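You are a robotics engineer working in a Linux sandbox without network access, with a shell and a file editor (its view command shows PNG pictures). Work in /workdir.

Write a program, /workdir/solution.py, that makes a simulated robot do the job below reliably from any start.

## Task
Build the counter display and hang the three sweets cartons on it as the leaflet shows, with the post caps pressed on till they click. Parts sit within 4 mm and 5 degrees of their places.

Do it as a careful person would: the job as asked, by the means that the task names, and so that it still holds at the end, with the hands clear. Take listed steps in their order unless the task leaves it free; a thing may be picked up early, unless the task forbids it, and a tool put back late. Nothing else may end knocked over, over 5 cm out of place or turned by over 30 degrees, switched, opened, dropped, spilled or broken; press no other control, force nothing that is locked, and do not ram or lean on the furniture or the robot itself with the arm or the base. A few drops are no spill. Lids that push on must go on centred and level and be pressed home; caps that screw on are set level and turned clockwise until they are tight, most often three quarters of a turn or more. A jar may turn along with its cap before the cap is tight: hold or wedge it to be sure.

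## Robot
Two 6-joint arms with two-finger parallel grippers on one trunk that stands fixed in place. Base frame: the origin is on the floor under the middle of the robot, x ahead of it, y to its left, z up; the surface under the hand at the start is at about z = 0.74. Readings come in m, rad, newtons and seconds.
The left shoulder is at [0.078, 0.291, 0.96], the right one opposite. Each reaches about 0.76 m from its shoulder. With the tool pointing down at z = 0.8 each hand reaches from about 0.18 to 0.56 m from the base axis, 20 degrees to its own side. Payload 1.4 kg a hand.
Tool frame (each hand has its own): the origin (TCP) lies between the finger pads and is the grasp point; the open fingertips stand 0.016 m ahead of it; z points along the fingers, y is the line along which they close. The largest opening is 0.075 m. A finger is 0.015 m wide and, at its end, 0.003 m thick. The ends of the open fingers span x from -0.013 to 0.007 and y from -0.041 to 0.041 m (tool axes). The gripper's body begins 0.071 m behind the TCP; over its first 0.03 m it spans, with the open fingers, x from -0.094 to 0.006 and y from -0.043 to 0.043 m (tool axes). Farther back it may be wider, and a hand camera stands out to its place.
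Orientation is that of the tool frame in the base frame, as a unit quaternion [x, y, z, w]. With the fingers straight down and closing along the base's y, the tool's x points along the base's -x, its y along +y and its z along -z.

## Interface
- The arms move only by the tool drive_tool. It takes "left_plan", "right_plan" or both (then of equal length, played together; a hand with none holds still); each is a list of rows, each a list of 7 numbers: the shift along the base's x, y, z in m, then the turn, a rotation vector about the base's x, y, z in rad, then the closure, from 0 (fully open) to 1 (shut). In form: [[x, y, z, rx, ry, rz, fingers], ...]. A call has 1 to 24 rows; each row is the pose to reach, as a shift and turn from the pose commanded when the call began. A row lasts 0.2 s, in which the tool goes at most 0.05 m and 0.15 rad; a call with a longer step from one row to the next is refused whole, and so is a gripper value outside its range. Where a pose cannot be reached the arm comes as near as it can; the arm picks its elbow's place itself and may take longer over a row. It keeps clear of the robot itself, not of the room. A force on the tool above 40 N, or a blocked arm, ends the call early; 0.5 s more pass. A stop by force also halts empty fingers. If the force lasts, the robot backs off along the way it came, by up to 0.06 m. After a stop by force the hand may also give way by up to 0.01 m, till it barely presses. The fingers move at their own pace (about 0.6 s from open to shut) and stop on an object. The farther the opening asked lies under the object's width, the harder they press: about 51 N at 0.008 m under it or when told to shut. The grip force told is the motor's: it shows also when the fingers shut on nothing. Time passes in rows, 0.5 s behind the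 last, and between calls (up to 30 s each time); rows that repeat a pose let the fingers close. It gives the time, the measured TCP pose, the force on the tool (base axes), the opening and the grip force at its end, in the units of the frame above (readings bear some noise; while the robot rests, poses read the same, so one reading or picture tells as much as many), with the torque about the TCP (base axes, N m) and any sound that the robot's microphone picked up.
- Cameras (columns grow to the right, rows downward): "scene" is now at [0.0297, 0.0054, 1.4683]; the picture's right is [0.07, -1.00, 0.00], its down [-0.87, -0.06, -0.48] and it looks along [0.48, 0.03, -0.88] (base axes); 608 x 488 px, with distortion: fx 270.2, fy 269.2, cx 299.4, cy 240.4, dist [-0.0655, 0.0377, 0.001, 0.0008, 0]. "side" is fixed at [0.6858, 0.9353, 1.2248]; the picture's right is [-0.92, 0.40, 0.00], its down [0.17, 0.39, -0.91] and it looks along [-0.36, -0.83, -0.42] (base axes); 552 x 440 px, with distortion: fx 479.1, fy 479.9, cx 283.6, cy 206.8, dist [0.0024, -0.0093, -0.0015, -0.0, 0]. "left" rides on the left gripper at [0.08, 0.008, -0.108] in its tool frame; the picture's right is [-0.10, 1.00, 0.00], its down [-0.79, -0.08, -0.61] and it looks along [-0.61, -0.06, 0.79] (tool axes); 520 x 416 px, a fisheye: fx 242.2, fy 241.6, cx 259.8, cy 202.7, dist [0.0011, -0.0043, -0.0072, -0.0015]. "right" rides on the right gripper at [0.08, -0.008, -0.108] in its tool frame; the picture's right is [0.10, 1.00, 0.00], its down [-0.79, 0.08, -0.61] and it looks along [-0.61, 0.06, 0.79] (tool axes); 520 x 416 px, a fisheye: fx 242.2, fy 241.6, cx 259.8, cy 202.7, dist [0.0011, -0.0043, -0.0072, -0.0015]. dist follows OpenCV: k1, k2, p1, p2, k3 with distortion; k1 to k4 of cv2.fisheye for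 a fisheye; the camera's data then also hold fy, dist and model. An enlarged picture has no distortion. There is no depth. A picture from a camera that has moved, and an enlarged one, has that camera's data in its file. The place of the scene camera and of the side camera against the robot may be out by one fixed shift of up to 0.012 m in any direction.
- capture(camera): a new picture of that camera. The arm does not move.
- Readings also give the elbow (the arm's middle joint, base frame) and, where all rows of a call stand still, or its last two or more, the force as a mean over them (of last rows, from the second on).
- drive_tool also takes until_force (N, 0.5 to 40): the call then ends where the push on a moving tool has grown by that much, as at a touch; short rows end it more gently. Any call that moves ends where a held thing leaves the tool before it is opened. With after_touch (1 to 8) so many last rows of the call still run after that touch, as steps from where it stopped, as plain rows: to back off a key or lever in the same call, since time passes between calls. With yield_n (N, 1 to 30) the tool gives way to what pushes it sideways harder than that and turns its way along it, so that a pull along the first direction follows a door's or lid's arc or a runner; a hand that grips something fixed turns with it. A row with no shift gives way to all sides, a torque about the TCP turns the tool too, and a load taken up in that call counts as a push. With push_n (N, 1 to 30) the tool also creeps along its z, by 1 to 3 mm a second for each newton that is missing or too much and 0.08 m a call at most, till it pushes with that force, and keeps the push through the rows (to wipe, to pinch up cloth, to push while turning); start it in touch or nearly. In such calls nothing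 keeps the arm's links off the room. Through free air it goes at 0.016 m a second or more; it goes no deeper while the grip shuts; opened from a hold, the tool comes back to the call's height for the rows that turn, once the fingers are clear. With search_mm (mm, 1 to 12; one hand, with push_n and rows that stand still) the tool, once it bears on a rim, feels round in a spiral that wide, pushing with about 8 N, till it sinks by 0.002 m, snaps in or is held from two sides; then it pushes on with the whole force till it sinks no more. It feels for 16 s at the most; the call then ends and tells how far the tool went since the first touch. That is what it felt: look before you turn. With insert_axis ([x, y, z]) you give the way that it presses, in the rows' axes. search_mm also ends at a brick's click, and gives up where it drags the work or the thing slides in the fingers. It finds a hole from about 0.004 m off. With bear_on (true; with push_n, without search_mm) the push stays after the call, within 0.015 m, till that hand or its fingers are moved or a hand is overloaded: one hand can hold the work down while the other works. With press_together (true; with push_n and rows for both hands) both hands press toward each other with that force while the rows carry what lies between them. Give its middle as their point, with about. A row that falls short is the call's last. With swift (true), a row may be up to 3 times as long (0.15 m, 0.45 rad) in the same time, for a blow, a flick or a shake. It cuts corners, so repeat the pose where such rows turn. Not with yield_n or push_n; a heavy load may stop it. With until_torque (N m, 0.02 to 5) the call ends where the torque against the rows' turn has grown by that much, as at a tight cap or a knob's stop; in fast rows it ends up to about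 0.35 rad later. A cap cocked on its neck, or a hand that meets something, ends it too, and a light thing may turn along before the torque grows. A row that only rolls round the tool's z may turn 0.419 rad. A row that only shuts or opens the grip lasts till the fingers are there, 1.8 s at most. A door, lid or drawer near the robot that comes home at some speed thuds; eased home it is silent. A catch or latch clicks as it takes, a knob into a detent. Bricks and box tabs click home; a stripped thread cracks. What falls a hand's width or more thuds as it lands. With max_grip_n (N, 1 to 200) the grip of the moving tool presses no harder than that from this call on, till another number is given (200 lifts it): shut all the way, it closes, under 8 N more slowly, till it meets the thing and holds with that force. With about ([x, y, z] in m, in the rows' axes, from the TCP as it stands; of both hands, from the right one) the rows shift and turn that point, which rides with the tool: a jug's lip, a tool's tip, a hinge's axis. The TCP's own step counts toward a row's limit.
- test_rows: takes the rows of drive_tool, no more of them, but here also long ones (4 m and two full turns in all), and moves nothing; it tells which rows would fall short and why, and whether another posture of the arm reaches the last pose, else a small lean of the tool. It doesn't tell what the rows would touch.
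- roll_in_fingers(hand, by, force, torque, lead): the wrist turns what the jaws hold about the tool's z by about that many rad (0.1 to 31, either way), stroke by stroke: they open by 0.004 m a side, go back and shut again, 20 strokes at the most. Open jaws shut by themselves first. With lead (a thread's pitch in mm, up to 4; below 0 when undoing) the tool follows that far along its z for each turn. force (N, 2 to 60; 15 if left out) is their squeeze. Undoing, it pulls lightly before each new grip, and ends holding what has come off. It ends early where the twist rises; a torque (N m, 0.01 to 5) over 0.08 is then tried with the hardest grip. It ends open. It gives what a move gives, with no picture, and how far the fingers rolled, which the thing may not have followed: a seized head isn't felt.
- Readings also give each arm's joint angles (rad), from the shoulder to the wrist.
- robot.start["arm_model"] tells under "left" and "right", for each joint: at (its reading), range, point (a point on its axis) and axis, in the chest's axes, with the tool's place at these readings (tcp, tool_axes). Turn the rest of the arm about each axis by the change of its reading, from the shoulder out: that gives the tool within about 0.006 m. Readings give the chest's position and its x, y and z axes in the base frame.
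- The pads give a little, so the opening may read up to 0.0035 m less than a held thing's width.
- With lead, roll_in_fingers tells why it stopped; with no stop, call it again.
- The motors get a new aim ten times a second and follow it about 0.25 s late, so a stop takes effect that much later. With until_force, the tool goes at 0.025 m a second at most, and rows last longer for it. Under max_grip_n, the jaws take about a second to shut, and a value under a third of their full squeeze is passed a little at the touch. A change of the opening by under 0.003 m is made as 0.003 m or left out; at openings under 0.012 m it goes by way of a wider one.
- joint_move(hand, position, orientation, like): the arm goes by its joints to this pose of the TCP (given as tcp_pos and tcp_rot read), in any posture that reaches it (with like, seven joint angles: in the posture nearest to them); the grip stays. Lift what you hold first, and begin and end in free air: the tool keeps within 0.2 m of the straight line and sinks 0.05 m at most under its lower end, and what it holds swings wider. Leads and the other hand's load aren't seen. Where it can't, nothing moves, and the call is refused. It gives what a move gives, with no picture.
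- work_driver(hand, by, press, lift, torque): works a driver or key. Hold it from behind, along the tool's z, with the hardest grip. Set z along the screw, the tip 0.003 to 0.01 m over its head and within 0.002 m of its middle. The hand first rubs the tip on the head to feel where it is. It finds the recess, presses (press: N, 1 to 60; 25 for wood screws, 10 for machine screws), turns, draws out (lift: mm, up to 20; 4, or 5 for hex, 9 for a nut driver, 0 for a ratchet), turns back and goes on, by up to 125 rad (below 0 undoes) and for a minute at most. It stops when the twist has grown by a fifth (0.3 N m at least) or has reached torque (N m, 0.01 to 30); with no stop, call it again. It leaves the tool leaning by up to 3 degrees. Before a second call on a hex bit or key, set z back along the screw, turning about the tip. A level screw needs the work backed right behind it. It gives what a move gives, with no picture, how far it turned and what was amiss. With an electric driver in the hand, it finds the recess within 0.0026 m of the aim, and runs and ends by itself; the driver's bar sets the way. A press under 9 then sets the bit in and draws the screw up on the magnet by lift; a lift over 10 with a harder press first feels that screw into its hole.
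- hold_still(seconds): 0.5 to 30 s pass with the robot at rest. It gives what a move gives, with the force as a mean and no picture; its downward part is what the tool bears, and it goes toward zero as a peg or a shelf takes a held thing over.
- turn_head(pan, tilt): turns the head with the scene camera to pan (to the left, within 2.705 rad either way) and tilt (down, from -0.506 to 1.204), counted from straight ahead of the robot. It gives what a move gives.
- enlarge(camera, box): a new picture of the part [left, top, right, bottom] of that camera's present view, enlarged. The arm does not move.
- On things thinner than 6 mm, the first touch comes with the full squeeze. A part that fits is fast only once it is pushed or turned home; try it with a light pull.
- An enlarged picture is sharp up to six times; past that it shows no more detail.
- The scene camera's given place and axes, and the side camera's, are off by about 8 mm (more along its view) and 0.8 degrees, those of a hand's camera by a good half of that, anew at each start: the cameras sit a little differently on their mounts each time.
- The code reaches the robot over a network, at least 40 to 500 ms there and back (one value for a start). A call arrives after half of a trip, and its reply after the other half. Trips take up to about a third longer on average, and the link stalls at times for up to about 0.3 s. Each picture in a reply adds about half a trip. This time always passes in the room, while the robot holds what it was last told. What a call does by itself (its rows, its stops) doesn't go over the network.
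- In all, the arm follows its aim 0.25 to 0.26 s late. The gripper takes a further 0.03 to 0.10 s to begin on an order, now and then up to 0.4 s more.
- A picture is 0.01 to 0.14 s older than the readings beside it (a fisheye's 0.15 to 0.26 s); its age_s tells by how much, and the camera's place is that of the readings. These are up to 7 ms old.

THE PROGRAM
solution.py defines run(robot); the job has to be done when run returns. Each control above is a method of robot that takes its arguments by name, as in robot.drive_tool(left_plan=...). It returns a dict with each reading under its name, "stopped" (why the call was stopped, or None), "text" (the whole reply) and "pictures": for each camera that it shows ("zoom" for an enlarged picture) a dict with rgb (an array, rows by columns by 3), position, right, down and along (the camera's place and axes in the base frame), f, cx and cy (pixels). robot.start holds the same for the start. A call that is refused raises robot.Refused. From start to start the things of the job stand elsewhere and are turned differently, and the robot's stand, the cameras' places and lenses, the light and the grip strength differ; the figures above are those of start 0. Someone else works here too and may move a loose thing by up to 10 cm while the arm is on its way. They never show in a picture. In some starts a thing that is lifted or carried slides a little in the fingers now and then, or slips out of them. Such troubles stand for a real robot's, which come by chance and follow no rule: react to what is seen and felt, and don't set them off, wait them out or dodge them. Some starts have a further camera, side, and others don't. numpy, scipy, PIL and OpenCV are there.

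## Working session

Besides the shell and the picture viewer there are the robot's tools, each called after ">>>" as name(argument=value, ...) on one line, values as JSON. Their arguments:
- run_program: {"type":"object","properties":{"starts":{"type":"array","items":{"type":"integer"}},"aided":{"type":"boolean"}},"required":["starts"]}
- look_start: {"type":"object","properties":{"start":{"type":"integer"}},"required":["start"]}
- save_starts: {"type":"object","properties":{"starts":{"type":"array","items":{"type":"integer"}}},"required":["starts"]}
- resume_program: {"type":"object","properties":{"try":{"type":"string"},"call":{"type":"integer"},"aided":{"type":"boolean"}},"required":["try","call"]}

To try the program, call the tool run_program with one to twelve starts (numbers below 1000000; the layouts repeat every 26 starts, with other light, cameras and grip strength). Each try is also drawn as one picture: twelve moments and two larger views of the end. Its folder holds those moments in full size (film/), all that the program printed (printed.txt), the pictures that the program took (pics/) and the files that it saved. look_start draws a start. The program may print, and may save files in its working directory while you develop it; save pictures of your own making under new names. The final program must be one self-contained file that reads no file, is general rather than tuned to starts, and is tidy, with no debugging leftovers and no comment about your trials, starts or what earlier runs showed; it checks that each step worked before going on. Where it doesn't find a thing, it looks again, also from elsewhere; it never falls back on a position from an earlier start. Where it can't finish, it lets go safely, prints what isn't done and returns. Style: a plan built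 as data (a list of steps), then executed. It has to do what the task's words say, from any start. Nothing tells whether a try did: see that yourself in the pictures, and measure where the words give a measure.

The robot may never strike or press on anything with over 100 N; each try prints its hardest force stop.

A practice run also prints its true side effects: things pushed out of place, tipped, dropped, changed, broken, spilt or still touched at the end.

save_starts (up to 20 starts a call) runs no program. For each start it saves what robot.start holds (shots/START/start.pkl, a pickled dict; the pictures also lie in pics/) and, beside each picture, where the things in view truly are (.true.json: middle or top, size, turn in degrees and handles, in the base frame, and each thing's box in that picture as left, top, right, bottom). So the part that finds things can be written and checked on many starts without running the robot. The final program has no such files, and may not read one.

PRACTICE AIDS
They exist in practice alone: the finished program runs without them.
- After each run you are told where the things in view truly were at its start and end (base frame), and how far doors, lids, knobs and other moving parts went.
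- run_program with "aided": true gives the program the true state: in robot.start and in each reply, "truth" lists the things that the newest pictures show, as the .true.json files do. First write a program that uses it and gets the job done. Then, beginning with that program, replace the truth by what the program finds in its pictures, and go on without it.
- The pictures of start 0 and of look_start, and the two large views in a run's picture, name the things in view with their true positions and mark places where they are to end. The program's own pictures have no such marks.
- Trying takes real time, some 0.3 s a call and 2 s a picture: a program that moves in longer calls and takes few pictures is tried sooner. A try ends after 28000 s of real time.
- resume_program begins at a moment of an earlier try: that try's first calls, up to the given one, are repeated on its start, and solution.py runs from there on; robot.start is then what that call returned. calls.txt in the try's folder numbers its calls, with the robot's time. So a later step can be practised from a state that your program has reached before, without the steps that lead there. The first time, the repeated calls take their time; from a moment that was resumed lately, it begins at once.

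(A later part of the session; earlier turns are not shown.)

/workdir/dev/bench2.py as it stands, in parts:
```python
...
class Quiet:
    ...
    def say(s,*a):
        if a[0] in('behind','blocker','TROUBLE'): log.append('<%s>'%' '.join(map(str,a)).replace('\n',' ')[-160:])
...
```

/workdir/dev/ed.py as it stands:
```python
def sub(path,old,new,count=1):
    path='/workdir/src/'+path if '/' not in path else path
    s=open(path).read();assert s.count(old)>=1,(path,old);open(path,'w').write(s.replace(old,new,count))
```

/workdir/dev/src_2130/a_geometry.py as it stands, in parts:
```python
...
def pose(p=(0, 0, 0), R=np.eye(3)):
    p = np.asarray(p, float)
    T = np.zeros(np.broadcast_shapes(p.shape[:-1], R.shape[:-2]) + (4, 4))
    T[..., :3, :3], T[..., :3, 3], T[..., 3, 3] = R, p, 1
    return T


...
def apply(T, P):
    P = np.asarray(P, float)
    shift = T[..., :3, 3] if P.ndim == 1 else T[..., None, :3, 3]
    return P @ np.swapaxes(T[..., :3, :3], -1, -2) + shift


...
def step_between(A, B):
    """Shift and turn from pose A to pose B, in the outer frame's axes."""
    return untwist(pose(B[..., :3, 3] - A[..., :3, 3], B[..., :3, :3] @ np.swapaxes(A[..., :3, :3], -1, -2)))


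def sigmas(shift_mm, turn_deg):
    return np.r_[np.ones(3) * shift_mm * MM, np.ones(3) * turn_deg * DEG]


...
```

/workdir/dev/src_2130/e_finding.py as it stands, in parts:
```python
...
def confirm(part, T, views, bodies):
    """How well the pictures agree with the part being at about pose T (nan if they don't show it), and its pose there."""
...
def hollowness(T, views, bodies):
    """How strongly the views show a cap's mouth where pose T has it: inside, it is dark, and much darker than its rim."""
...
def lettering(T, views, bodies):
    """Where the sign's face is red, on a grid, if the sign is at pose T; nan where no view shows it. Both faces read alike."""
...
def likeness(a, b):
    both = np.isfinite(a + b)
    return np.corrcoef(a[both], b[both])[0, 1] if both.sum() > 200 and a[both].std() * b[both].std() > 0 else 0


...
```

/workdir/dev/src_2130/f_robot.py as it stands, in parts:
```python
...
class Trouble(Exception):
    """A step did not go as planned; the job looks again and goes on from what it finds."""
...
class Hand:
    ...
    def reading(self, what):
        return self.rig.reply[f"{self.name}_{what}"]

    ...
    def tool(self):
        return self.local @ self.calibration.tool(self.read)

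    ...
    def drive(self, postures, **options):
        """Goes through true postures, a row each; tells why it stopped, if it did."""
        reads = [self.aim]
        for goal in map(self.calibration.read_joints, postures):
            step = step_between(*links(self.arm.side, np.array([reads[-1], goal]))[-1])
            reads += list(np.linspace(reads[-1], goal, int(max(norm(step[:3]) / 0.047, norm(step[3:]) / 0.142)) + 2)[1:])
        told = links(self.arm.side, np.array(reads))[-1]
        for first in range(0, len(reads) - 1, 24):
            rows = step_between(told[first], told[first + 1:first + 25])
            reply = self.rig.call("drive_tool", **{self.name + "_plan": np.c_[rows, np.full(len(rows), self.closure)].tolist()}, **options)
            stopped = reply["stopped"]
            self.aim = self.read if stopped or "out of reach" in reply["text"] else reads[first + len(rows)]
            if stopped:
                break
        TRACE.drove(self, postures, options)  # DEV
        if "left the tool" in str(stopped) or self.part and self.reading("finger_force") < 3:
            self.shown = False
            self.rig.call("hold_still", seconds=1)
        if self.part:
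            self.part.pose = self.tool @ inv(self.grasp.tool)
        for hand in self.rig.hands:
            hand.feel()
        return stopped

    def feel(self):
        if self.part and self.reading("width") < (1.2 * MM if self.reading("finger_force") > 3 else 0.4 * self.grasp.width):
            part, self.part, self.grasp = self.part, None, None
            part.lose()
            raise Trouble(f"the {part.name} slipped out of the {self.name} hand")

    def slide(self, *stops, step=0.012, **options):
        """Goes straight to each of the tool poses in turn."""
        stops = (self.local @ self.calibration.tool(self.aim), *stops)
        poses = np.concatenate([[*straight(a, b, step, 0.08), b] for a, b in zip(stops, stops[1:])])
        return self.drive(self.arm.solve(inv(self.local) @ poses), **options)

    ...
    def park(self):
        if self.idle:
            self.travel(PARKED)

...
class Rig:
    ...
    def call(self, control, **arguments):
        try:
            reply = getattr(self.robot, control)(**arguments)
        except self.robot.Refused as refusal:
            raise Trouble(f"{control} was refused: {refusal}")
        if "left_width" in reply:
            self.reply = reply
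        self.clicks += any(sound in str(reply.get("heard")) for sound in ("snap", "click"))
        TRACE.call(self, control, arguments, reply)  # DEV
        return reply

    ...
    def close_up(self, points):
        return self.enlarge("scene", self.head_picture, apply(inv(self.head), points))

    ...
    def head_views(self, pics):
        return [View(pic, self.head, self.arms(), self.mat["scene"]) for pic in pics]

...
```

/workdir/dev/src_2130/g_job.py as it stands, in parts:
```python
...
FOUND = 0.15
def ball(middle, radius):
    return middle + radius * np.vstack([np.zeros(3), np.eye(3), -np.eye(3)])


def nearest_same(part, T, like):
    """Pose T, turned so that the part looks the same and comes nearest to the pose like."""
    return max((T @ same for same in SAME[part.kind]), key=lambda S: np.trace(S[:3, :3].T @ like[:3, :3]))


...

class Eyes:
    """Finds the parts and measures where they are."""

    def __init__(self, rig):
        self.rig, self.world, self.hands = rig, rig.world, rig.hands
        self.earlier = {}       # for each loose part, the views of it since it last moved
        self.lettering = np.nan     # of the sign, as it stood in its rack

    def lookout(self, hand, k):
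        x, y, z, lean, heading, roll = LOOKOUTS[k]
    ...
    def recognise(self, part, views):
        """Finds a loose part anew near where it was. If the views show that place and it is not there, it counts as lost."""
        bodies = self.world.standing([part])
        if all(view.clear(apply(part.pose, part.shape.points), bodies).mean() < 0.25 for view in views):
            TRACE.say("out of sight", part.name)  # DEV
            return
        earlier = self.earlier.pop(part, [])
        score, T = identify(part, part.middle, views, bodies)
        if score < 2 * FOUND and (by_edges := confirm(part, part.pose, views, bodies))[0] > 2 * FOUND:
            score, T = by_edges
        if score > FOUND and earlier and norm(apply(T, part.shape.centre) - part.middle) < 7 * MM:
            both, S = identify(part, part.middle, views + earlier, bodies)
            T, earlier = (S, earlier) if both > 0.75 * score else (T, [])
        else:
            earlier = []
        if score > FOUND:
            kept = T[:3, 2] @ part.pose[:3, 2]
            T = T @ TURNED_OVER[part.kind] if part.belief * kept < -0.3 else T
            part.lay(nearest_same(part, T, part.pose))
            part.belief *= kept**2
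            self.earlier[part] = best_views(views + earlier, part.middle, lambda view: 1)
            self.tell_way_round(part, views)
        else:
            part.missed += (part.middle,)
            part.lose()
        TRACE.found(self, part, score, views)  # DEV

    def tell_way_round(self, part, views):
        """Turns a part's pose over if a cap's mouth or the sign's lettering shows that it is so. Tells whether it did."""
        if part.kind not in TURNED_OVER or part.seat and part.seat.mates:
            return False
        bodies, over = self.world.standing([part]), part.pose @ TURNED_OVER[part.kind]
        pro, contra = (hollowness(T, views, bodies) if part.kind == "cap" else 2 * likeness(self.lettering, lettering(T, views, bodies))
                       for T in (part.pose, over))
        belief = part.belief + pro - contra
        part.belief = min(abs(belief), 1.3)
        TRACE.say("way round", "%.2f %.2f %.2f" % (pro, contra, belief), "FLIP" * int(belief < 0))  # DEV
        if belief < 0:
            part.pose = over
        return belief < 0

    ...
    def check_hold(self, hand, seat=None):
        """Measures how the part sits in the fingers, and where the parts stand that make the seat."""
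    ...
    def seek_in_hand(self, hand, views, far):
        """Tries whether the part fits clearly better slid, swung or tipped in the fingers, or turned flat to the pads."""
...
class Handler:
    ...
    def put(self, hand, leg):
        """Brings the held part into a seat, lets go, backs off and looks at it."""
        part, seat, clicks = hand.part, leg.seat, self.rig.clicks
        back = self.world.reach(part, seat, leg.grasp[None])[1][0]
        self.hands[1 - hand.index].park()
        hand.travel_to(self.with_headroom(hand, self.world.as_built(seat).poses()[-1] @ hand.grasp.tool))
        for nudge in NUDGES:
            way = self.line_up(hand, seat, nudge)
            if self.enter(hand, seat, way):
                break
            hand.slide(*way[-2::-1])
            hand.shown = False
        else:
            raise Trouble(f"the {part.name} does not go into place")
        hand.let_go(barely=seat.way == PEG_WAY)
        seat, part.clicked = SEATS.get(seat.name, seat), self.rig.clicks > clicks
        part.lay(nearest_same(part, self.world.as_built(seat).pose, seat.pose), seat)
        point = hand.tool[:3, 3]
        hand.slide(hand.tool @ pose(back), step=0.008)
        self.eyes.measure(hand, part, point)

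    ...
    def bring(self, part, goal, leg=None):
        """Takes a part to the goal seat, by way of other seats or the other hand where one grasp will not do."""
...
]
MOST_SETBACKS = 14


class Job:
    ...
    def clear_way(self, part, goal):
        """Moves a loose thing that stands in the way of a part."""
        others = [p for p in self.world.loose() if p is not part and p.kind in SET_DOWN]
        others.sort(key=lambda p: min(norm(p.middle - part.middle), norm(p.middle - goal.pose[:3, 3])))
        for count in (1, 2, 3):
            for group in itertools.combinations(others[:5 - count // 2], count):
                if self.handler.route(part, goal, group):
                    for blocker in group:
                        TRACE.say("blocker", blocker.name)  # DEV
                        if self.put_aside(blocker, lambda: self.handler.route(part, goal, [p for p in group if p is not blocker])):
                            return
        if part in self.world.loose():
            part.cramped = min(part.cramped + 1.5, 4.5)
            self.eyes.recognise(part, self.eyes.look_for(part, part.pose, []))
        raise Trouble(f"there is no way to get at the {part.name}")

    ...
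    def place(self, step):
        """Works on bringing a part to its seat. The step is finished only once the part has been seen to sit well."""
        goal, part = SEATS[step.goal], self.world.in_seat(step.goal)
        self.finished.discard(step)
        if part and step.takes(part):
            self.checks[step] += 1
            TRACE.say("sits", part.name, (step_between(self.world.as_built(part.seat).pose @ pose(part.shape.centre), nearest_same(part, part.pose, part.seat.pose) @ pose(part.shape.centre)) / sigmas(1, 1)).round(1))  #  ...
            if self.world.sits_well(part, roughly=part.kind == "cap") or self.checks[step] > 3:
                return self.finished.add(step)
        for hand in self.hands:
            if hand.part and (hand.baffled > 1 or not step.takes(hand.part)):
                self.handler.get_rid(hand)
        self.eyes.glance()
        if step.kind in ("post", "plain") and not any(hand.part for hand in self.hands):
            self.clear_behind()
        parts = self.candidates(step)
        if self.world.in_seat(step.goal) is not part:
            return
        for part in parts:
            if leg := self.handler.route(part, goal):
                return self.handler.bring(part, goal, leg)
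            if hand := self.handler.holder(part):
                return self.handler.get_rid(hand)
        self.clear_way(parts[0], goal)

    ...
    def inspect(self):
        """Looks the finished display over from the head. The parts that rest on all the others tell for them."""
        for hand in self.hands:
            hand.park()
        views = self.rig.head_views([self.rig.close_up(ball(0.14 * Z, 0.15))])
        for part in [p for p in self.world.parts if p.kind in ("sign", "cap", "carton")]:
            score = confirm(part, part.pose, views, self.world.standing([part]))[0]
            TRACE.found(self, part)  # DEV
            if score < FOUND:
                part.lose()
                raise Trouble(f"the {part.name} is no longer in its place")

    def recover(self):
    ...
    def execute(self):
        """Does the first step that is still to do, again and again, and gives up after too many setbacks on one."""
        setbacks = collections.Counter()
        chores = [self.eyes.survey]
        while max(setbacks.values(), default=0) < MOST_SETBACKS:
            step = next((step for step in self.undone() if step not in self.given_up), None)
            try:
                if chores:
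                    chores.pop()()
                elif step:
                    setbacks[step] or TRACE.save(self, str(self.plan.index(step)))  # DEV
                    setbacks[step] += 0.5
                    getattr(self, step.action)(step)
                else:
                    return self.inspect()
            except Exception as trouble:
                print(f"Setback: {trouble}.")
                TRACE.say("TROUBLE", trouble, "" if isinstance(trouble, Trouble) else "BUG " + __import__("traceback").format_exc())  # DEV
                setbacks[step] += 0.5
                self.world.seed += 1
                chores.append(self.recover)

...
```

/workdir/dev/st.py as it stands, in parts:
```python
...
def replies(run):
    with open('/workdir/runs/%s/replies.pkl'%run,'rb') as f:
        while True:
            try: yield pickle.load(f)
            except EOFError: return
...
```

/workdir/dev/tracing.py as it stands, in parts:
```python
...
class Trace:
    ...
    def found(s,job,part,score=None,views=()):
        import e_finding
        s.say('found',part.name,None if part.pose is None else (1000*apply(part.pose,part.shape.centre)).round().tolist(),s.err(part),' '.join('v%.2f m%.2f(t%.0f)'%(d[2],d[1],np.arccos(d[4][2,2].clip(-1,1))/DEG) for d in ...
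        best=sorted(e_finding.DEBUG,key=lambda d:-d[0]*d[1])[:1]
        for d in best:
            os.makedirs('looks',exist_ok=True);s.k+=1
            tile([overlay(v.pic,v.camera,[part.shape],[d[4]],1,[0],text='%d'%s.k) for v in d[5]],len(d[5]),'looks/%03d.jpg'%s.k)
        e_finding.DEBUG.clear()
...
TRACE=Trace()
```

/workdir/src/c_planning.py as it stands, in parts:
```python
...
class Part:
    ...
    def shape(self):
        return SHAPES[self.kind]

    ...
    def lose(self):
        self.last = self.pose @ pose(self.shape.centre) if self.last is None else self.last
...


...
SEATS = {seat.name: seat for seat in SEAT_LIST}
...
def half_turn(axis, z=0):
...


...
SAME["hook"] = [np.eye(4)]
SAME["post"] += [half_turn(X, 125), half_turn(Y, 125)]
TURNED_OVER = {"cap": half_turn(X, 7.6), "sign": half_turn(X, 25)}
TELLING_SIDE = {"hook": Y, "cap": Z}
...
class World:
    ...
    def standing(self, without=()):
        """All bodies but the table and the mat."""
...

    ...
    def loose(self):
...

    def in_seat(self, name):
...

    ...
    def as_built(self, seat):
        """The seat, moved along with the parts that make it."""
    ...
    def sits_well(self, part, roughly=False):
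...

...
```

```bash
cd /workdir; PYTHONPATH=dev python3 - <<'E'
from ed import sub
sub('src/c_planning.py','''SAME["post"] += [half_turn(X, 125), half_turn(Y, 125)]
TURNED_OVER = {"cap": half_turn(X, 7.6), "sign": half_turn(X, 25)}''','''TURNED_OVER = {"cap": half_turn(X, 7.6), "sign": half_turn(X, 25), "post": half_turn(X, 125)}''')
sub('src/g_job.py','''class Eyes:
''','''def toppled(part, T):
    """How well pose T suits a post that has fallen over. Its ends look alike, but the lower one stays about where it came down."""
    if part.last is None:
        return 0
    end = -np.sign(part.last[2, 2]) * 0.125 * Z
    return 0.15 * T[:3, 2] @ part.last[:3, 2] - norm((apply(T @ pose(part.shape.centre), end) - apply(part.last, end))[:2])


class Eyes:
''')
sub('src/g_job.py','''            T = T @ TURNED_OVER[part.kind] if part.belief * kept < -0.3 else T
''','''            T = T @ TURNED_OVER[part.kind] if (part.kind == "post" or part.belief) * kept < -0.3 else T
''')
sub('src/g_job.py','''        """Turns a part's pose over if a cap's mouth or the sign's lettering shows that it is so. Tells whether it did."""
        if part.kind not in TURNED_OVER or part.seat and part.seat.mates:
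            return False
        bodies, over = self.world.standing([part]), part.pose @ TURNED_OVER[part.kind]
        pro, contra = (hollowness(T, views, bodies) if part.kind == "cap" else 2 * likeness(self.lettering, lettering(T, views, bodies))
                       for T in (part.pose, over))
        belief = part.belief + pro - contra
''','''        """Turns a part's pose over if a cap's mouth, the sign's lettering or a post's fall shows that it is so. Tells whether it did."""
        if part.kind not in TURNED_OVER or part.seat and part.seat.mates:
            return False
        bodies, over = self.world.standing([part]), part.pose @ TURNED_OVER[part.kind]
        evidence = {"cap": lambda T: hollowness(T, views, bodies),
                    "sign": lambda T: 2 * likeness(self.lettering, lettering(T, views, bodies)),
                    "post": lambda T: toppled(part, T)}[part.kind]
        pro, contra = evidence(part.pose), evidence(over)
        belief = part.belief + pro - contra
''')
sub('src/f_robot.py','''        if self.part:
            self.part.pose = self.tool @ inv(self.grasp.tool)
        for hand in self.rig.hands:
            hand.feel()
        return stopped

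    def feel(self):
        if self.part and self.reading("width") < (1.2 * MM if self.reading("finger_force") > 3 else 0.4 * self.grasp.width):
''','''        if self.part:
            just_before = reads[max(norm(reads - self.read, axis=1).argmin() - 2, 0)]
            self.part.pose = (self.local @ self.calibration.tool(just_before) if self.emptied else self.tool) @ inv(self.grasp.tool)
        for hand in self.rig.hands:
            hand.feel()
        return stopped

    @property
    def emptied(self):
        return self.part and self.reading("width") < (1.2 * MM if self.reading("finger_force") > 3 else 0.4 * self.grasp.width)

    def feel(self):
        if self.emptied:
''')
sub('src/g_job.py','''            hand.slide(*way[-2::-1])
            hand.shown = False
        else:''','''            hand.slide(*way[-2::-1])
            hand.shown = False
            if part.kind not in TELLING_SIDE:
                self.eyes.seek_in_hand(hand, self.eyes.check_hold(hand, seat), far=True)
        else:''')
sub('src/g_job.py','''        if part in self.world.loose():
            part.cramped = min(part.cramped + 1.5, 4.5)
            self.eyes''','''        if part in self.world.loose() or part.kind == "carton":
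            part.cramped = min(part.cramped + 1.5, 4.5)
        if part in self.world.loose():
            self.eyes''')
sub('src/g_job.py','''            if self.world.sits_well(part, roughly=part.kind == "cap") or self.checks[step] > 3:''','''            if self.world.sits_well(part, roughly=part.kind == "cap") or self.checks[step] > MOST_CHECKS:''')
sub('src/g_job.py','''MOST_SETBACKS = 14
''','''MOST_SETBACKS, MOST_CHECKS, MOST_SECONDS = 14, 4, 3000
''')
sub('src/g_job.py','''        """Looks the finished display over from the head. The parts that rest on all the others tell for them."""
        for hand in self.hands:
            hand.park()
        views = self.rig.head_views([self.rig.close_up(ball(0.14 * Z, 0.15))])
        for part in [p for p in self.world.parts if p.kind in ("sign", "cap", "carton")]:
            score = confirm(part, part.pose, views, self.world.standing([part]))[0]
            TRACE.found(self, part)  # DEV
            if score < FOUND:
                part.lose()
                raise Trouble(f"the {part.name} is no longer in its place")
''','''        """Looks the finished display over from the head, and tells whether all is well. A carton that hangs askew is hung anew.

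        The parts that rest on all the others tell for them.
        """
        for hand in self.hands:
            hand.park()
        views = self.rig.head_views([self.rig.close_up(ball(0.14 * Z, 0.15))])
        for step in self.plan:
            if step.action == "place" and step.kind in ("sign", "cap", "carton"):
                part = self.world.in_seat(step.goal)
                bodies, ideal, centre = self.world.standing([part]), self.world.as_built(part.seat).pose, pose(part.shape.centre)
                score, T = confirm(part, part.pose, views, bodies)
                TRACE.found(self, part)  # DEV
                if score < FOUND:
                    part.lose()
                    raise Trouble(f"the {part.name} is no longer in its place")
                T = nearest_same(part, confirm(part, T, views, bodies)[1], ideal)
                off = step_between(ideal @ centre, T @ centre)
                TRACE.say("hangs", part.name, round(score, 2), (off / sigmas(1, 1)).round(1))  # DEV
                if step.kind == "carton" and self.checks[step] < MOST_CHECKS and (norm(off[:3]) > 6 * MM or abs(off[5]) > 4 * DEG):
                    self.finished.discard(step)
                    part.pose, part.cramped = T, 1.5
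                    self.handler.bring(part, SEATS[step.goal])
                    return False
        return True
''')
sub('src/g_job.py','''        """Does the first step that is still to do, again and again, and gives up after too many setbacks on one."""''','''        """Does the first step that is still to do, again and again. Gives up after too many setbacks on one, or too much time."""''')
sub('src/g_job.py','''        while max(setbacks.values(), default=0) < MOST_SETBACKS:''','''        while max(setbacks.values(), default=0) < MOST_SETBACKS and self.rig.reply["time_s"] < MOST_SECONDS:''')
sub('src/g_job.py','''                else:
                    return self.inspect()
''','''                elif self.inspect():
                    return
''')
E
grep -n "def confirm" -A16 src/e_finding.py; cat dev/bench2.py | head -80; tail -3 runs/034_start345/calls.txt | cut -c1-200;  for r in runs/034_*; do echo $r $(tail -1 $r/calls.txt | cut -c1-40); done
```

```text
338:def confirm(part, T, views, bodies):
339-    """How well the pictures agree with the part being at about pose T (nan if they don't show it), and its pose there."""
340-    P = apply(T, part.shape.points)
341-    shown = {v: v.clear(P, bodies) for v in views}
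342-    views = best_views([v for v in views if shown[v].mean() > 0.25], P.mean(0), lambda v: shown[v].sum())
343-    if not views:
344-        return np.nan, T
345-    T, match = fit_part(part, T, views, bodies, sigmas(2.5, 2))
346-    DEBUG.append((1, match, 1, 0, T, views))  # DEV
347-    return (match - 0.15) * ramp(tint(part, T, views, bodies), 0, 0.4), T
348-
349-
350-def hollowness(T, views, bodies):
351-    """How strongly the views show a cap's mouth where pose T has it: inside, it is dark, and much darker than its rim."""
352-    x, y = np.mgrid[-11.7:12:0.78, -13.7:14:0.783].reshape(2, -1)
353-    outer, inner = np.maximum(np.abs(x), np.abs(y) - 2), np.minimum(np.abs(x), np.abs(y) - 2)
354-    P, found = apply(T, np.c_[x, y, 0 * x] * MM), []
# whole job logic with a perfect fake robot
from bench1 import loose_of,layout,kit_of
import sys,time
from g_job import *
import g_job,f_robot,tracing
log=[]
class Quiet:
    def __getattr__(s,k): return lambda *a,**kw:None
    def say(s,*a):
        if a[0] in('behind','blocker','TROUBLE'): log.append('<%s>'%' '.join(map(str,a)).replace('\n',' ')[-160:])
    def leg(s,h,part,leg):
        if leg is not None and h.holder(part) and (not leg.final or leg.cost>4): log.append('%s:%s>%s(%.0f)'%(part.name.split()[0],HANDS[leg.grasp.hand][0],leg.seat.name,leg.cost))
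g_job.print=lambda *a:None
g_job.TRACE=f_robot.TRACE=Quiet()
class FCal:
    def __init__(s,arm): s.arm=arm;s.mount=np.eye(4)
    def true_joints(s,r): return r
    def read_joints(s,r): return r
    def tool(s,r): return s.arm.frames(r)[-1]
class FHand(Hand):
    read=None
    def __init__(s,rig,i):
        s.rig,s.index,s.name,s.arm=rig,i,HANDS[i],rig.world.arms[i];s.calibration=FCal(s.arm);s.local=np.eye(4);s.read=s.aim=PARKED;s.closure=0;s.part=s.grasp=None;s.w=None;s.shown=False
    def reading(s,w): return s.w if s.closure==1 else (1-s.closure)*OPEN
    def drive(s,postures,**o):
        s.read=s.aim=postures[-1];s.rig.rows+=len(postures)+2.5*(1+len(postures)//24)
        if s.part: s.part.pose=s.tool@inv(s.grasp.tool)
    def press(s,T,f): s.rig.clicks+=1
    def fingers(s,c,**o): s.closure=c
    def take(s,part,g): s.w=float(g.width);return Hand.take(s,part,g)
class FRig:
    def __init__(s,K):
        s.world=World(K);s.world.parts=[Part(n,k,SEATS[t].pose,SEATS[t],c) for n,k,c,t in PACKED];s.hands=[FHand(s,0),FHand(s,1)];s.clicks=0;s.rows=0;s.head=inv(K)@at(30,5,1468)
    def follow_kit(s): pass
    def look(s,h,doubts=(),spots=(),unsure=()): s.rows+=8;return {p:1 for p in doubts},[]
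g_job.Rig=FRig
for m in ('survey','glance','recognise','seek_in_hand','tell_way_round'): setattr(Eyes,m,lambda *a,**k:None)
Job.inspect=lambda s:[h.park() for h in s.hands]
_find=Wayfinder.find
def find(s):
    t=time.time();r=_find(s)
    if s.room<.0199 or time.time()-t>4: log.append('<path %.0fs room %.0f n%s>'%(time.time()-t,s.room*1e3,r is not None and len(r)))
    return r
Wayfinder.find=find
def make(i):
    tr=layout(i);K=kit_of(tr);job=Job(K,PLAN);w=job.world;w.parts=w.parts[:9]+loose_of(tr,K)
    for p in w.parts[9:]: p.name=p.name.replace('post ','')
    return job
if __name__=='__main__':
    for i in map(int,sys.argv[1:]):
        log.clear();t=time.time();job=make(i);job.execute();K=job.world.kit
        print(i,'(%.3f %.2f)'%tuple(K[:2,3]),'%.0fs rows %.0fs'%(time.time()-t,job.rig.rows*.2),*log,'UNDONE %s'%job.undone()[0].goal if job.undone() else '',flush=True)
1853 3966.4 s enlarge
1854 3967.1 s enlarge
1855 3974.8 s drive_tool
runs/034_start336 639 1039.2 s enlarge
runs/034_start337 662 1101.7 s enlarge
runs/034_start338 827 1367.7 s enlarge
runs/034_start339 814 1309.8 s enlarge
runs/034_start340 601 946.4 s enlarge
runs/034_start341 300 596.7 s drive_tool
runs/034_start342 635 1187.1 s enlarge
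runs/034_start343 656 955.5 s enlarge
runs/034_start344 645 1229.0 s enlarge
runs/034_start345 1855 3974.8 s drive_tool
runs/034_start346 634 1200.0 s enlarge
runs/034_start347 557 818.8 s enlarge
```

```bash
cd /workdir; PYTHONPATH=dev python3 - <<'E'
from ed import sub
sub('src/g_job.py','''            if self.world.sits_well(part, roughly=part.kind == "cap") or self.checks[step] > MOST_CHECKS:
                return self.finished.add(step)
''','''            if self.world.sits_well(part, roughly=part.kind == "cap"):
                return self.finished.add(step)
            if self.checks[step] > MOST_CHECKS:
                print(f"Left askew: {step.words}.")
                return self.finished.add(step)
''')
sub('dev/bench2.py','s.clicks=0;s.rows=0','s.clicks=0;s.reply={"time_s":0};s.rows=0')
E
cd dev; python3 - <<'E' 2>&1 | tail -5 | cut -c1-600
from st import *
r=replies('034_start347')
print(len(r)); x=r[5]; print(x if not isinstance(x,dict) else x.keys())
E
cat bench3.py | cut -c1-260
export OMP_NUM_THREADS=1; (python3 bench2.py $(seq 0 12) > /tmp/b2a.txt 2>&1 & python3 bench2.py $(seq 13 25) > /tmp/b2b.txt 2>&1; wait); cat /tmp/b2a.txt /tmp/b2b.txt | cut -c1-200 | head -40
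```

```text
Traceback (most recent call last):
  File "<stdin>", line 3, in <module>
TypeError: object of type 'generator' has no len()
# random drops: python3 bench3.py first last [kinds]
from bench2 import *
def stable(kind):
    sh=SHAPES[kind];h=ConvexHull(sh.corners);com=sh.centre if kind!='hook' else np.array([-.008,0,-.018]);com=com if kind!='carton' else np.array([0,0,.03])
    out={}
    for s,e in zip(h.simplices,h.equations):
        a,b,c=h.points[s];p=com-(e[:3]@com+e[3])*e[:3]
        u=np.linalg.lstsq(np.c_[b-a,c-a],p-a,rcond=None)[0]
        if u.min()>-1e-6 and u.sum()<1+1e-6: out[tuple(e[:3].round(2))]=e[:3],-(e[:3]@com+e[3])
    low=min(d for _,d in out.values())
    return [Rotation.align_vectors([-Z],[n])[0].as_matrix() for n,d in out.values() if d<2.1*low]
def scene(n,kinds=None):
    rng=np.random.default_rng(n);i=int(rng.integers(26));job=make(i);w=job.world
    ks=[k for k,s in enumerate(PLAN) if s.action=='place' and (not kinds or s.kind in kinds)]
    k=int(rng.choice(ks))
    if k>2:
        try: job.clear_behind()
        except Trouble: pass
    for s in PLAN[:k]:
        if s.action=='place':
            p=job.candidates(s)[0];p.lay(SEATS[s.goal].pose,SEATS[s.goal]);p.clicked=True;job.finished.add(s)
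    for h in job.hands: h.read=h.aim=PARKED
    s=PLAN[k];p=job.candidates(s)[0];goal=SEATS[s.goal];a=p.middle[:2];b=goal.pose[:2,3]
    air=apply(inv(w.kit),[.33,.03,1])[:2];Rs=stable(p.kind);planes=planes_of(w.standing([p]))
    while True:
        c=rng.dirichlet([.5,.5,.3])@np.array([a,b,air])+rng.normal(size=2)*.035
        T=dropped(p.shape,c[None],rot(Z,rng.uniform(0,7))@Rs[rng.integers(len(Rs))])
        if T[0,2,3]+(T[0,2,:3]@p.shape.corners.T).min()<.011 and gap(p.shape,T,planes)[0]>-.0005 and apply(w.kit@T[0],p.shape.centre)[0]>.15: break
    p.lay(T[0]);job.undone=lambda:[s for s in PLAN[:k+1] if not job.is_done(s)];job.clear_behind=lambda:None
    return job,p,'%d L%d %s at %s up %s'%(n,i,s.goal,(p.middle*1000).round().astype(int).tolist(),p.pose[2,:3].round(1).tolist())
if __name__=='__main__':
    for n in range(int(sys.argv[1]),int(sys.argv[2])):
        job,p,name=scene(n,sys.argv[3:]);log.clear();t=time.time();job.execute()
        print('FAIL' if job.undone() else 'ok',name,'%.0fs'%(time.time()-t),*log[:6],flush=True)
0 (0.415 0.08) 13s rows 524s <behind cap 1.1 1.2 5.0> cap:l>table(4) plain:l>air(7) hook:r>notch 1(5) hook:r>rail 0(7) cap:l>top 0(6) pink:r>table(6) 
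1 (0.465 0.08) 10s rows 461s plain:l>air(7) sign:l>air(7) cap:l>table(7) cap:r>top 1(4) <path 0s room 19 n5> 
2 (0.515 0.08) 14s rows 530s <behind yellow sweets carton 9.0 4.2 4.1> <behind yellow sweets carton 8.1 4.2 4.1> <behind yellow sweets carton 4.2 4.2 4.1> plain:l>air(8) hook:r>air(8) sign:l>air(8) ca
3 (0.515 0.08) 13s rows 512s <behind cap 9.0 7.5 6.7> <behind cap 8.1 7.5 6.7> <behind cap 7.5 7.5 6.7> plain:l>air(7) hook:r>rail 0(6) sign:l>air(8) cap:r>top 1(7) red:r>table(7) 
4 (0.415 -0.07) 10s rows 461s plain:l>air(8) <path 0s room 11 n4> yellow:r>table(8) 
5 (0.415 0.08) 11s rows 534s plain:l>air(7) hook:r>rail 0(6) cap:l>table(7) <path 0s room 12 n5> <path 0s room 13 n4> red:r>table(6) 
6 (0.415 0.08) 13s rows 552s <behind cap 2.3 5.0 5.2> <path 0s room 19 n5> cap:r>table(6) plain:l>air(8) hook:r>rail 0(6) red:r>table(7) yellow:r>table(7) 
7 (0.415 0.08) 19s rows 534s <behind cap 9.0 4.9 4.9> <behind cap 5.5 4.9 4.9> <behind cap 4.9 4.9 4.9> plain:l>air(8) <path 0s room 19 n4> hook:r>rail 0(6) cap:r>table(12) <path 1s room 12 n3> red:l>
8 (0.515 0.13) 10s rows 527s plain:l>air(7) hook:r>air(8) sign:l>air(7) cap:l>table(7) 
9 (0.515 -0.02) 13s rows 527s <behind cap 2.0 3.3 9.0> cap:r>table(5) plain:l>air(7) <path 1s room 12 n5> sign:l>air(8) cap:r>table(7) yellow:r>table(6) 
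10 (0.465 0.03) 20s rows 527s <behind yellow sweets carton 3.2 3.5 3.5> <behind yellow sweets carton 2.4 3.5 3.5> yellow:r>table(5) plain:l>air(7) sign:l>air(7) cap:l>table(7) <path 0s room 19 n4> cap
11 (0.415 -0.07) 12s rows 474s plain:l>air(8) hook:r>notch 2(5) <path 0s room 18 n5> cap:r>top 0(6) cap:r>top 1(6) red:l>table(7) <path 1s room 16 n5> 
12 (0.465 0.03) 11s rows 559s plain:l>air(7) hook:r>air(8) hook:r>air(7) sign:l>air(7) 
13 (0.465 -0.02) 12s rows 564s plain:l>air(8) hook:r>rail 0(7) sign:l>air(7) cap:r>table(7) yellow:l>table(6) pink:r>peg 2(4) 
14 (0.415 0.03) 14s rows 571s <behind cap 3.9 7.4 9.0> cap:r>table(8) plain:l>air(8) hook:r>notch 1(6) hook:r>rail 0(7) cap:r>table(7) red:r>table(8) <path 0s room 19 n4> 
15 (0.465 0.13) 13s rows 546s <behind cap 1.7 3.2 3.2> cap:r>table(5) plain:l>air(7) sign:l>air(8) pink:r>table(6) 
16 (0.415 0.03) 12s rows 550s plain:l>air(8) hook:r>rail 0(6) hook:r>rail 0(6) <path 1s room 10 n5> pink:r>table(6) 
17 (0.465 0.03) 13s rows 544s plain:l>air(7) sign:l>air(7) cap:r>table(7) cap:r>table(7) pink:r>table(7) 
18 (0.415 0.08) 13s rows 600s plain:l>air(8) hook:r>air(10) hook:l>notch 0(5) hook:l>notch 2(7) cap:l>table(7) red:r>table(8) 
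19 (0.365 0.13) 19s rows 589s <behind cap 1.1 1.6 6.3> cap:l>table(4) plain:l>air(10) hook:l>notch 1(8) hook:l>air(8) cap:l>top 1(6) <path 1s room 9 n6> yellow:r>table(7) <path 1s room 13 n5> pink:r>t
20 (0.465 0.03) 12s rows 536s plain:l>air(7) hook:r>rail 0(7) sign:l>air(7) red:l>table(6) 
21 (0.465 -0.07) 11s rows 557s plain:l>air(8) hook:r>air(7) sign:l>air(7) cap:r>table(7) red:l>table(6) 
22 (0.415 -0.02) 9s rows 465s plain:l>air(8) hook:r>notch 0(5) hook:r>notch 1(4) red:r>table(7) <path 0s room 18 n4> 
23 (0.465 0.03) 14s rows 598s plain:l>air(7) hook:r>air(8) hook:r>air(7) sign:l>air(7) red:r>table(6) yellow:r>table(6) pink:r>table(6) 
24 (0.465 0.13) 18s rows 604s <behind red sweets carton 3.6 3.1 3.1> <behind red sweets carton 1.6 3.1 3.1> plain:l>air(7) hook:l>notch 2(7) hook:r>rail 0(7) sign:l>air(8) yellow:r>table(7) 
25 (0.515 -0.02) 12s rows 549s plain:l>air(7) hook:r>rail 0(6) sign:l>air(8) cap:l>table(7) yellow:r>table(6) 
```

```bash
cd /workdir/dev; grep -c UNDONE /tmp/b2a.txt /tmp/b2b.txt; grep -c TROUBLE /tmp/b2a.txt /tmp/b2b.txt; cat st.py | cut -c1-200; python3 - <<'E' 2>&1 | tail -8 | cut -c1-400
from st import *
import itertools,collections
c=collections.Counter()
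for x in replies('034_start347'):
    r=x if isinstance(x,dict) else [y for y in x if isinstance(y,dict)][-1]
    c[('left_width' in r,'time_s' in r)]+=1
print(c)
E
export OMP_NUM_THREADS=1; (timeout 400 python3 bench3.py 0 14 post > /tmp/b3a.txt 2>&1 & timeout 400 python3 bench3.py 14 28 post > /tmp/b3b.txt 2>&1; wait); cat /tmp/b3a.txt /tmp/b3b.txt | cut -c1-200 | head -40
```

```text
/tmp/b2a.txt:0
/tmp/b2b.txt:0
/tmp/b2a.txt:0
/tmp/b2b.txt:0
import sys,pickle,time;sys.path[:0]=['/workdir/src','/workdir/dev']
from g_job import *
np.set_printoptions(precision=3,suppress=True,linewidth=160)
def state(run,k):
    job=pickle.load(open('/workdir/runs/%s/state_%s.pkl'%(run,k),'rb'))[0]
    if not hasattr(job.world,'failures'): job.world.failures=[]
    job.world.seed=getattr(job.world,'seed',0)
    return job
import glob,json
def replies(run):
    with open('/workdir/runs/%s/replies.pkl'%run,'rb') as f:
        while True:
            try: yield pickle.load(f)
            except EOFError: return
def pics(run,lo,hi):
    """{call: (camera, Picture)}"""
    want={n:p for n,c,a,r,p in replies(run) if p and lo<=n<=hi};out={}
    files=[(f,json.load(open(f))) for f in sorted(glob.glob('/workdir/runs/%s/pics/*.json'%run)) if 'true' not in f]
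    for n,p in want.items():
        (cam,d),=p.items()
        m=[f for f,j in files if f.endswith(cam+'.json') and abs(j['f']-d['f'])<.2 and abs(j['cx']-d['cx'])<.2 and np.allclose(j['position'],d['position'],atol=2e-4) and abs(j['age_s']-d['age_s'])<.00
        if m: out[n]=cam,Picture(dict(d,rgb=cv2.imread(m[0][:-4]+'png')[...,::-1].copy()))
    return out
Counter({(False, False): 557})
ok 0 L22 socket 1 at [-26, 10, 20] up [1.0, 0.0, 0.0] 2s <path 0s room 11 n4>
ok 1 L12 socket 1 at [-51, -127, 20] up [-1.0, 0.0, 0.0] 0s
ok 2 L21 socket 0 at [68, -56, 20] up [-1.0, 0.0, 0.0] 1s post:r>air(7)
ok 3 L21 socket 0 at [4, 45, 20] up [-1.0, 0.0, 0.0] 1s
ok 4 L18 socket 1 at [51, -105, 22] up [0.0, -1.0, 0.0] 0s
ok 5 L17 socket 1 at [143, -284, 10] up [-1.0, 0.0, 0.0] 1s post:r>air(10)
ok 6 L11 socket 1 at [7, 0, 20] up [1.0, 0.0, 0.0] 1s post:l>air(7)
ok 7 L24 socket 1 at [-63, -106, 20] up [1.0, 0.0, 0.0] 0s
ok 8 L18 socket 0 at [69, -137, 20] up [1.0, 0.0, 0.0] 1s post:l>air(7)
ok 9 L10 socket 1 at [-58, -71, 22] up [0.0, -1.0, 0.0] 0s
ok 10 L20 socket 1 at [-141, -57, 20] up [1.0, 0.0, 0.0] 1s post:l>air(6)
ok 11 L3 socket 0 at [-142, -18, 20] up [-1.0, 0.0, 0.0] 0s
ok 12 L15 socket 0 at [-86, -56, 22] up [0.0, 1.0, 0.0] 0s
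ok 13 L23 socket 1 at [-58, -30, 22] up [0.0, -1.0, 0.0] 2s <path 1s room 4 nFalse> <TROUBLE no free way for the left arm > <path 1s room 4 nFalse>
ok 14 L3 socket 1 at [51, -129, 20] up [-1.0, 0.0, 0.0] 1s post:r>air(7)
ok 15 L24 socket 1 at [138, -284, 12] up [0.0, -1.0, 0.0] 1s post:r>socket 1(4)
ok 16 L14 socket 1 at [-73, -95, 22] up [0.0, -1.0, 0.0] 0s
ok 17 L19 socket 1 at [132, -280, 10] up [-1.0, 0.0, 0.0] 2s post:r>socket 1(5)
ok 18 L23 socket 0 at [4, 24, 20] up [1.0, 0.0, 0.0] 1s post:l>air(7)
ok 19 L15 socket 0 at [-34, -10, 20] up [1.0, 0.0, 0.0] 1s post:r>air(8)
ok 20 L23 socket 0 at [-65, -51, 20] up [-1.0, 0.0, 0.0] 1s
ok 21 L7 socket 1 at [-53, -69, 20] up [-1.0, 0.0, 0.0] 1s post:l>air(8)
ok 22 L20 socket 0 at [77, 52, 20] up [1.0, 0.0, 0.0] 1s post:r>socket 0(5)
ok 23 L0 socket 1 at [81, -165, 22] up [0.0, 1.0, 0.0] 0s
ok 24 L9 socket 0 at [15, -44, 20] up [-1.0, 0.0, 0.0] 1s post:r>socket 0(4)
ok 25 L13 socket 0 at [-55, 47, 20] up [-1.0, 0.0, 0.0] 0s
ok 26 L22 socket 0 at [-13, -56, 22] up [0.0, -1.0, 0.0] 0s
ok 27 L0 socket 1 at [-104, -47, 22] up [0.0, 1.0, 0.0] 0s
```

```bash
cd /workdir/dev; python3 - <<'E' 2>&1 | tail -8 | cut -c1-400
from st import *
import itertools,collections
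c=collections.Counter()
for n,ctl,a,r,p in replies('034_start347'):
    c[(ctl,'left_width' in r,'time_s' in r)]+=1
print(c)
E
cat t49.py | cut -c1-220 | head -30; python3 t49.py 2>&1 | cut -c1-170 | tail -50; grep -v "miss\|MEM" ../runs/034_start341/trace.txt | grep -n -i "notched" | cut -c1-220 | head -20
```

```text
Counter({('drive_tool', True, True): 284, ('enlarge', False, False): 167, ('capture', False, False): 105, ('turn_head', True, True): 1})
import glob,re,os,sys
n=0;tot=0
for d in sorted(glob.glob('/workdir/runs/02[468]*')+glob.glob('/workdir/runs/03[23]*')):
    if not os.path.exists(d+'/trace.txt'): continue
    L=[l for l in open(d+'/trace.txt') if 'miss' not in l and 'MEM' not in l];tot+=1
    ok='Not done' not in open(d+'/printed.txt').read()
    out=[]
    for i,l in enumerate(L):
        if 'left the tool' in l and 'drive' in l:
            k=next((re.search(r'leg (.*?) [\d.]+ .*-> (\w+)',x) for x in L[i::-1] if ' leg ' in x),None)
            slip=any('slipped out' in x for x in L[i:i+2])
            f=next((x for x in L[i:] if ' found '+k[1] in x and 'None' not in x),'')
            m=re.search(r'(\[[-\d., ]+\]) ERR.*tilt (\d+/\d+)',f)
            nt=0
            for x in L[i+2:]:
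                if 'STATE' in x: break
                nt+='TROUBLE' in x
            out.append('%s>%s %s %s T%d'%(k[1].split()[0],k[2],'OUT' if slip else 'slid',(m[1].replace('.0','').replace(' ','')+m[2]) if m and slip else '',nt))
    if out: print(os.path.basename(d)[:3],d[-3:],'ok ' if ok else 'FAIL',' | '.join(out));n+=1
print(n,tot)
024 224 FAIL post>socket slid  T5 | post>air OUT  T0
026 287 ok  plain>grooves OUT [-34,68,13]90/90 T1 | yellow>peg OUT [-107,-20,48]0/0 T0
026 292 FAIL sign>grooves OUT [20,189,3]90/90 T7
026 295 ok  cap>table OUT [-73,71,16]3/155 T0
028 299 ok  plain>grooves OUT [80,-155,23]84/84 T2 | hook>notch OUT [-218,-105,7]92/90 T0 | cap>top OUT [-95,-33,8]9/180 T2 | red>peg OUT [-102,68,48]0/0 T0
028 302 FAIL notched>grooves OUT [-93,-373,51]81/0 T5
028 303 ok  red>peg OUT [-156,32,15]90/90 T1 | red>peg OUT [-30,227,23]91/90 T0
028 309 FAIL hook>air OUT [-270,-16,21]66/1 T7
032 315 ok  sign>air OUT [-103,-50,3]90/90 T0
032 319 ok  cap>top OUT [-16,34,17]180/180 T0 | cap>table OUT [37,-384,8]0/0 T1 | cap>top OUT [-13,-179,8]180/180 T0
032 322 ok  hook>notch OUT [-78,-231,33]90/90 T0 | sign>grooves OUT [-107,273,42]169/63 T0
033 328 FAIL plain>air OUT [-28,307,32]1/0 T0 | notched>grooves OUT [109,121,43]0/0 T7 | notched>grooves OUT [117,51,42]0/0 T6
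033 329 FAIL hook>notch OUT [-33,-205,33]90/90 T0 | hook>notch OUT [26,-41,42]89/89 T0
033 332 FAIL red>table slid  T7
033 333 ok  cap>top OUT [-2,143,17]0/0 T0 | red>peg OUT [-115,94,48]0/0 T0
033 335 ok  hook>notch OUT [-92,-91,9]93/90 T0 | cap>top OUT [-19,191,8]0/0 T0 | yellow>peg OUT [-147,-124,17]90/90 T0
16 60
77:[145 209/503] leg notched pegboard 1.3 left at [-5.0, 35.0, 90.0] z [0.87, 0.0, -0.5] w49 -> grooves notched [25.0, 0.0, 115.0]
78:[151 221/522] look037 l m0.57/334 cam[-0.4 -0.1 -0.6 -0.1 -0.0 0.3] | notched q0.55 d[0.6 0.3 -0.9 -0.3 -0.0 -0.1] ERR[0.6, 0.3, -0.4] yaw-0 tilt 0/0
82:[156 230/535] TROUBLE the notched pegboard slipped out of the left hand 
85:[168 237/558] found notched pegboard [60.0, 316.0, 43.0] ERR[0.6, -0.1, 0.7] yaw-0 tilt 0/0 v1.00 m0.66(t0) v1.00 m0.15(t0)
86:[169 237/562] leg notched pegboard 1.3 left at [-5.0, -35.0, 90.0] z [0.87, 0.0, -0.5] w49 -> grooves notched [25.0, 0.0, 115.0]
87:[173 244/570] look039 l m0.62/392 cam[-0.3 0.1 0.1 -0.2 0.1 0.0] | notched q0.56 d[0.6 0.0 -1.3 -0.2 0.4 -0.2] ERR[1.2, -0.0, -0.6] yaw-0 tilt 0/0
90:[179 250/584] look040 l m0.63/423 cam[-0.5 0.2 -0.7 0.1 0.2 0.1] | notched q0.67 d[0.9 0.6 -0.4 0.2 0.2 0.5] ERR[0.0, -0.0, -0.5] yaw0 tilt 1/1
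91:[179 250/584] leg notched pegboard 1.3 left at [-5.0, -35.0, 90.0] z [0.87, 0.0, -0.5] w49 -> grooves notched [25.0, 0.0, 115.0]
93:[181 256/593] TROUBLE the notched pegboard slipped out of the left hand 
96:[193 265/621] found notched pegboard None  v1.00 m0.17(t2) v1.00 m0.33(t7) v1.00 m0.10(t2)
97:[193 265/622] look for notched pegboard left 0.43 [ 62. -12.  16.] [ 38.  49. 226.]
99:[198 282/648] found notched pegboard [92.0, 1.0, 10.0] ERR[0.7, -0.3, 0.8] yaw0 tilt 98/98 v0.77 m0.65(t98) v0.76 m0.63(t99) v1.00 m0.25(t1)
100:[201 294/666] look for notched pegboard left 0.41 [86. 12. 16.] [-58.  56. 166.]
102:[206 306/691] found notched pegboard [92.0, 1.0, 9.0] ERR[0.8, -0.3, 0.1] yaw0 tilt 99/98 v0.88 m0.79(t98) v0.88 m0.79(t98) v0.81 m0.65(t99)
103:[206 306/691] TROUBLE there is no way to get at the notched pegboard 
105:[210 321/714] look for notched pegboard right 0.4 [86. 12. 16.] [-24. -48. 190.]
107:[214 334/737] found notched pegboard [91.0, 1.0, 10.0] ERR[0.5, -0.3, 0.6] yaw0 tilt 99/98 v0.93 m0.81(t98) v0.93 m0.81(t98) v0.93 m0.81(t98)
108:[214 334/737] TROUBLE there is no way to get at the notched pegboard 
110:[218 347/762] look for notched pegboard left 0.41 [86. 12. 16.] [  6.  37. 147.]
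112:[223 359/794] found notched pegboard [92.0, 1.0, 9.0] ERR[1.0, -0.3, 0.1] yaw0 tilt 99/98 v0.82 m0.76(t99) v0.82 m0.76(t98) v0.82 m0.76(t98)
```

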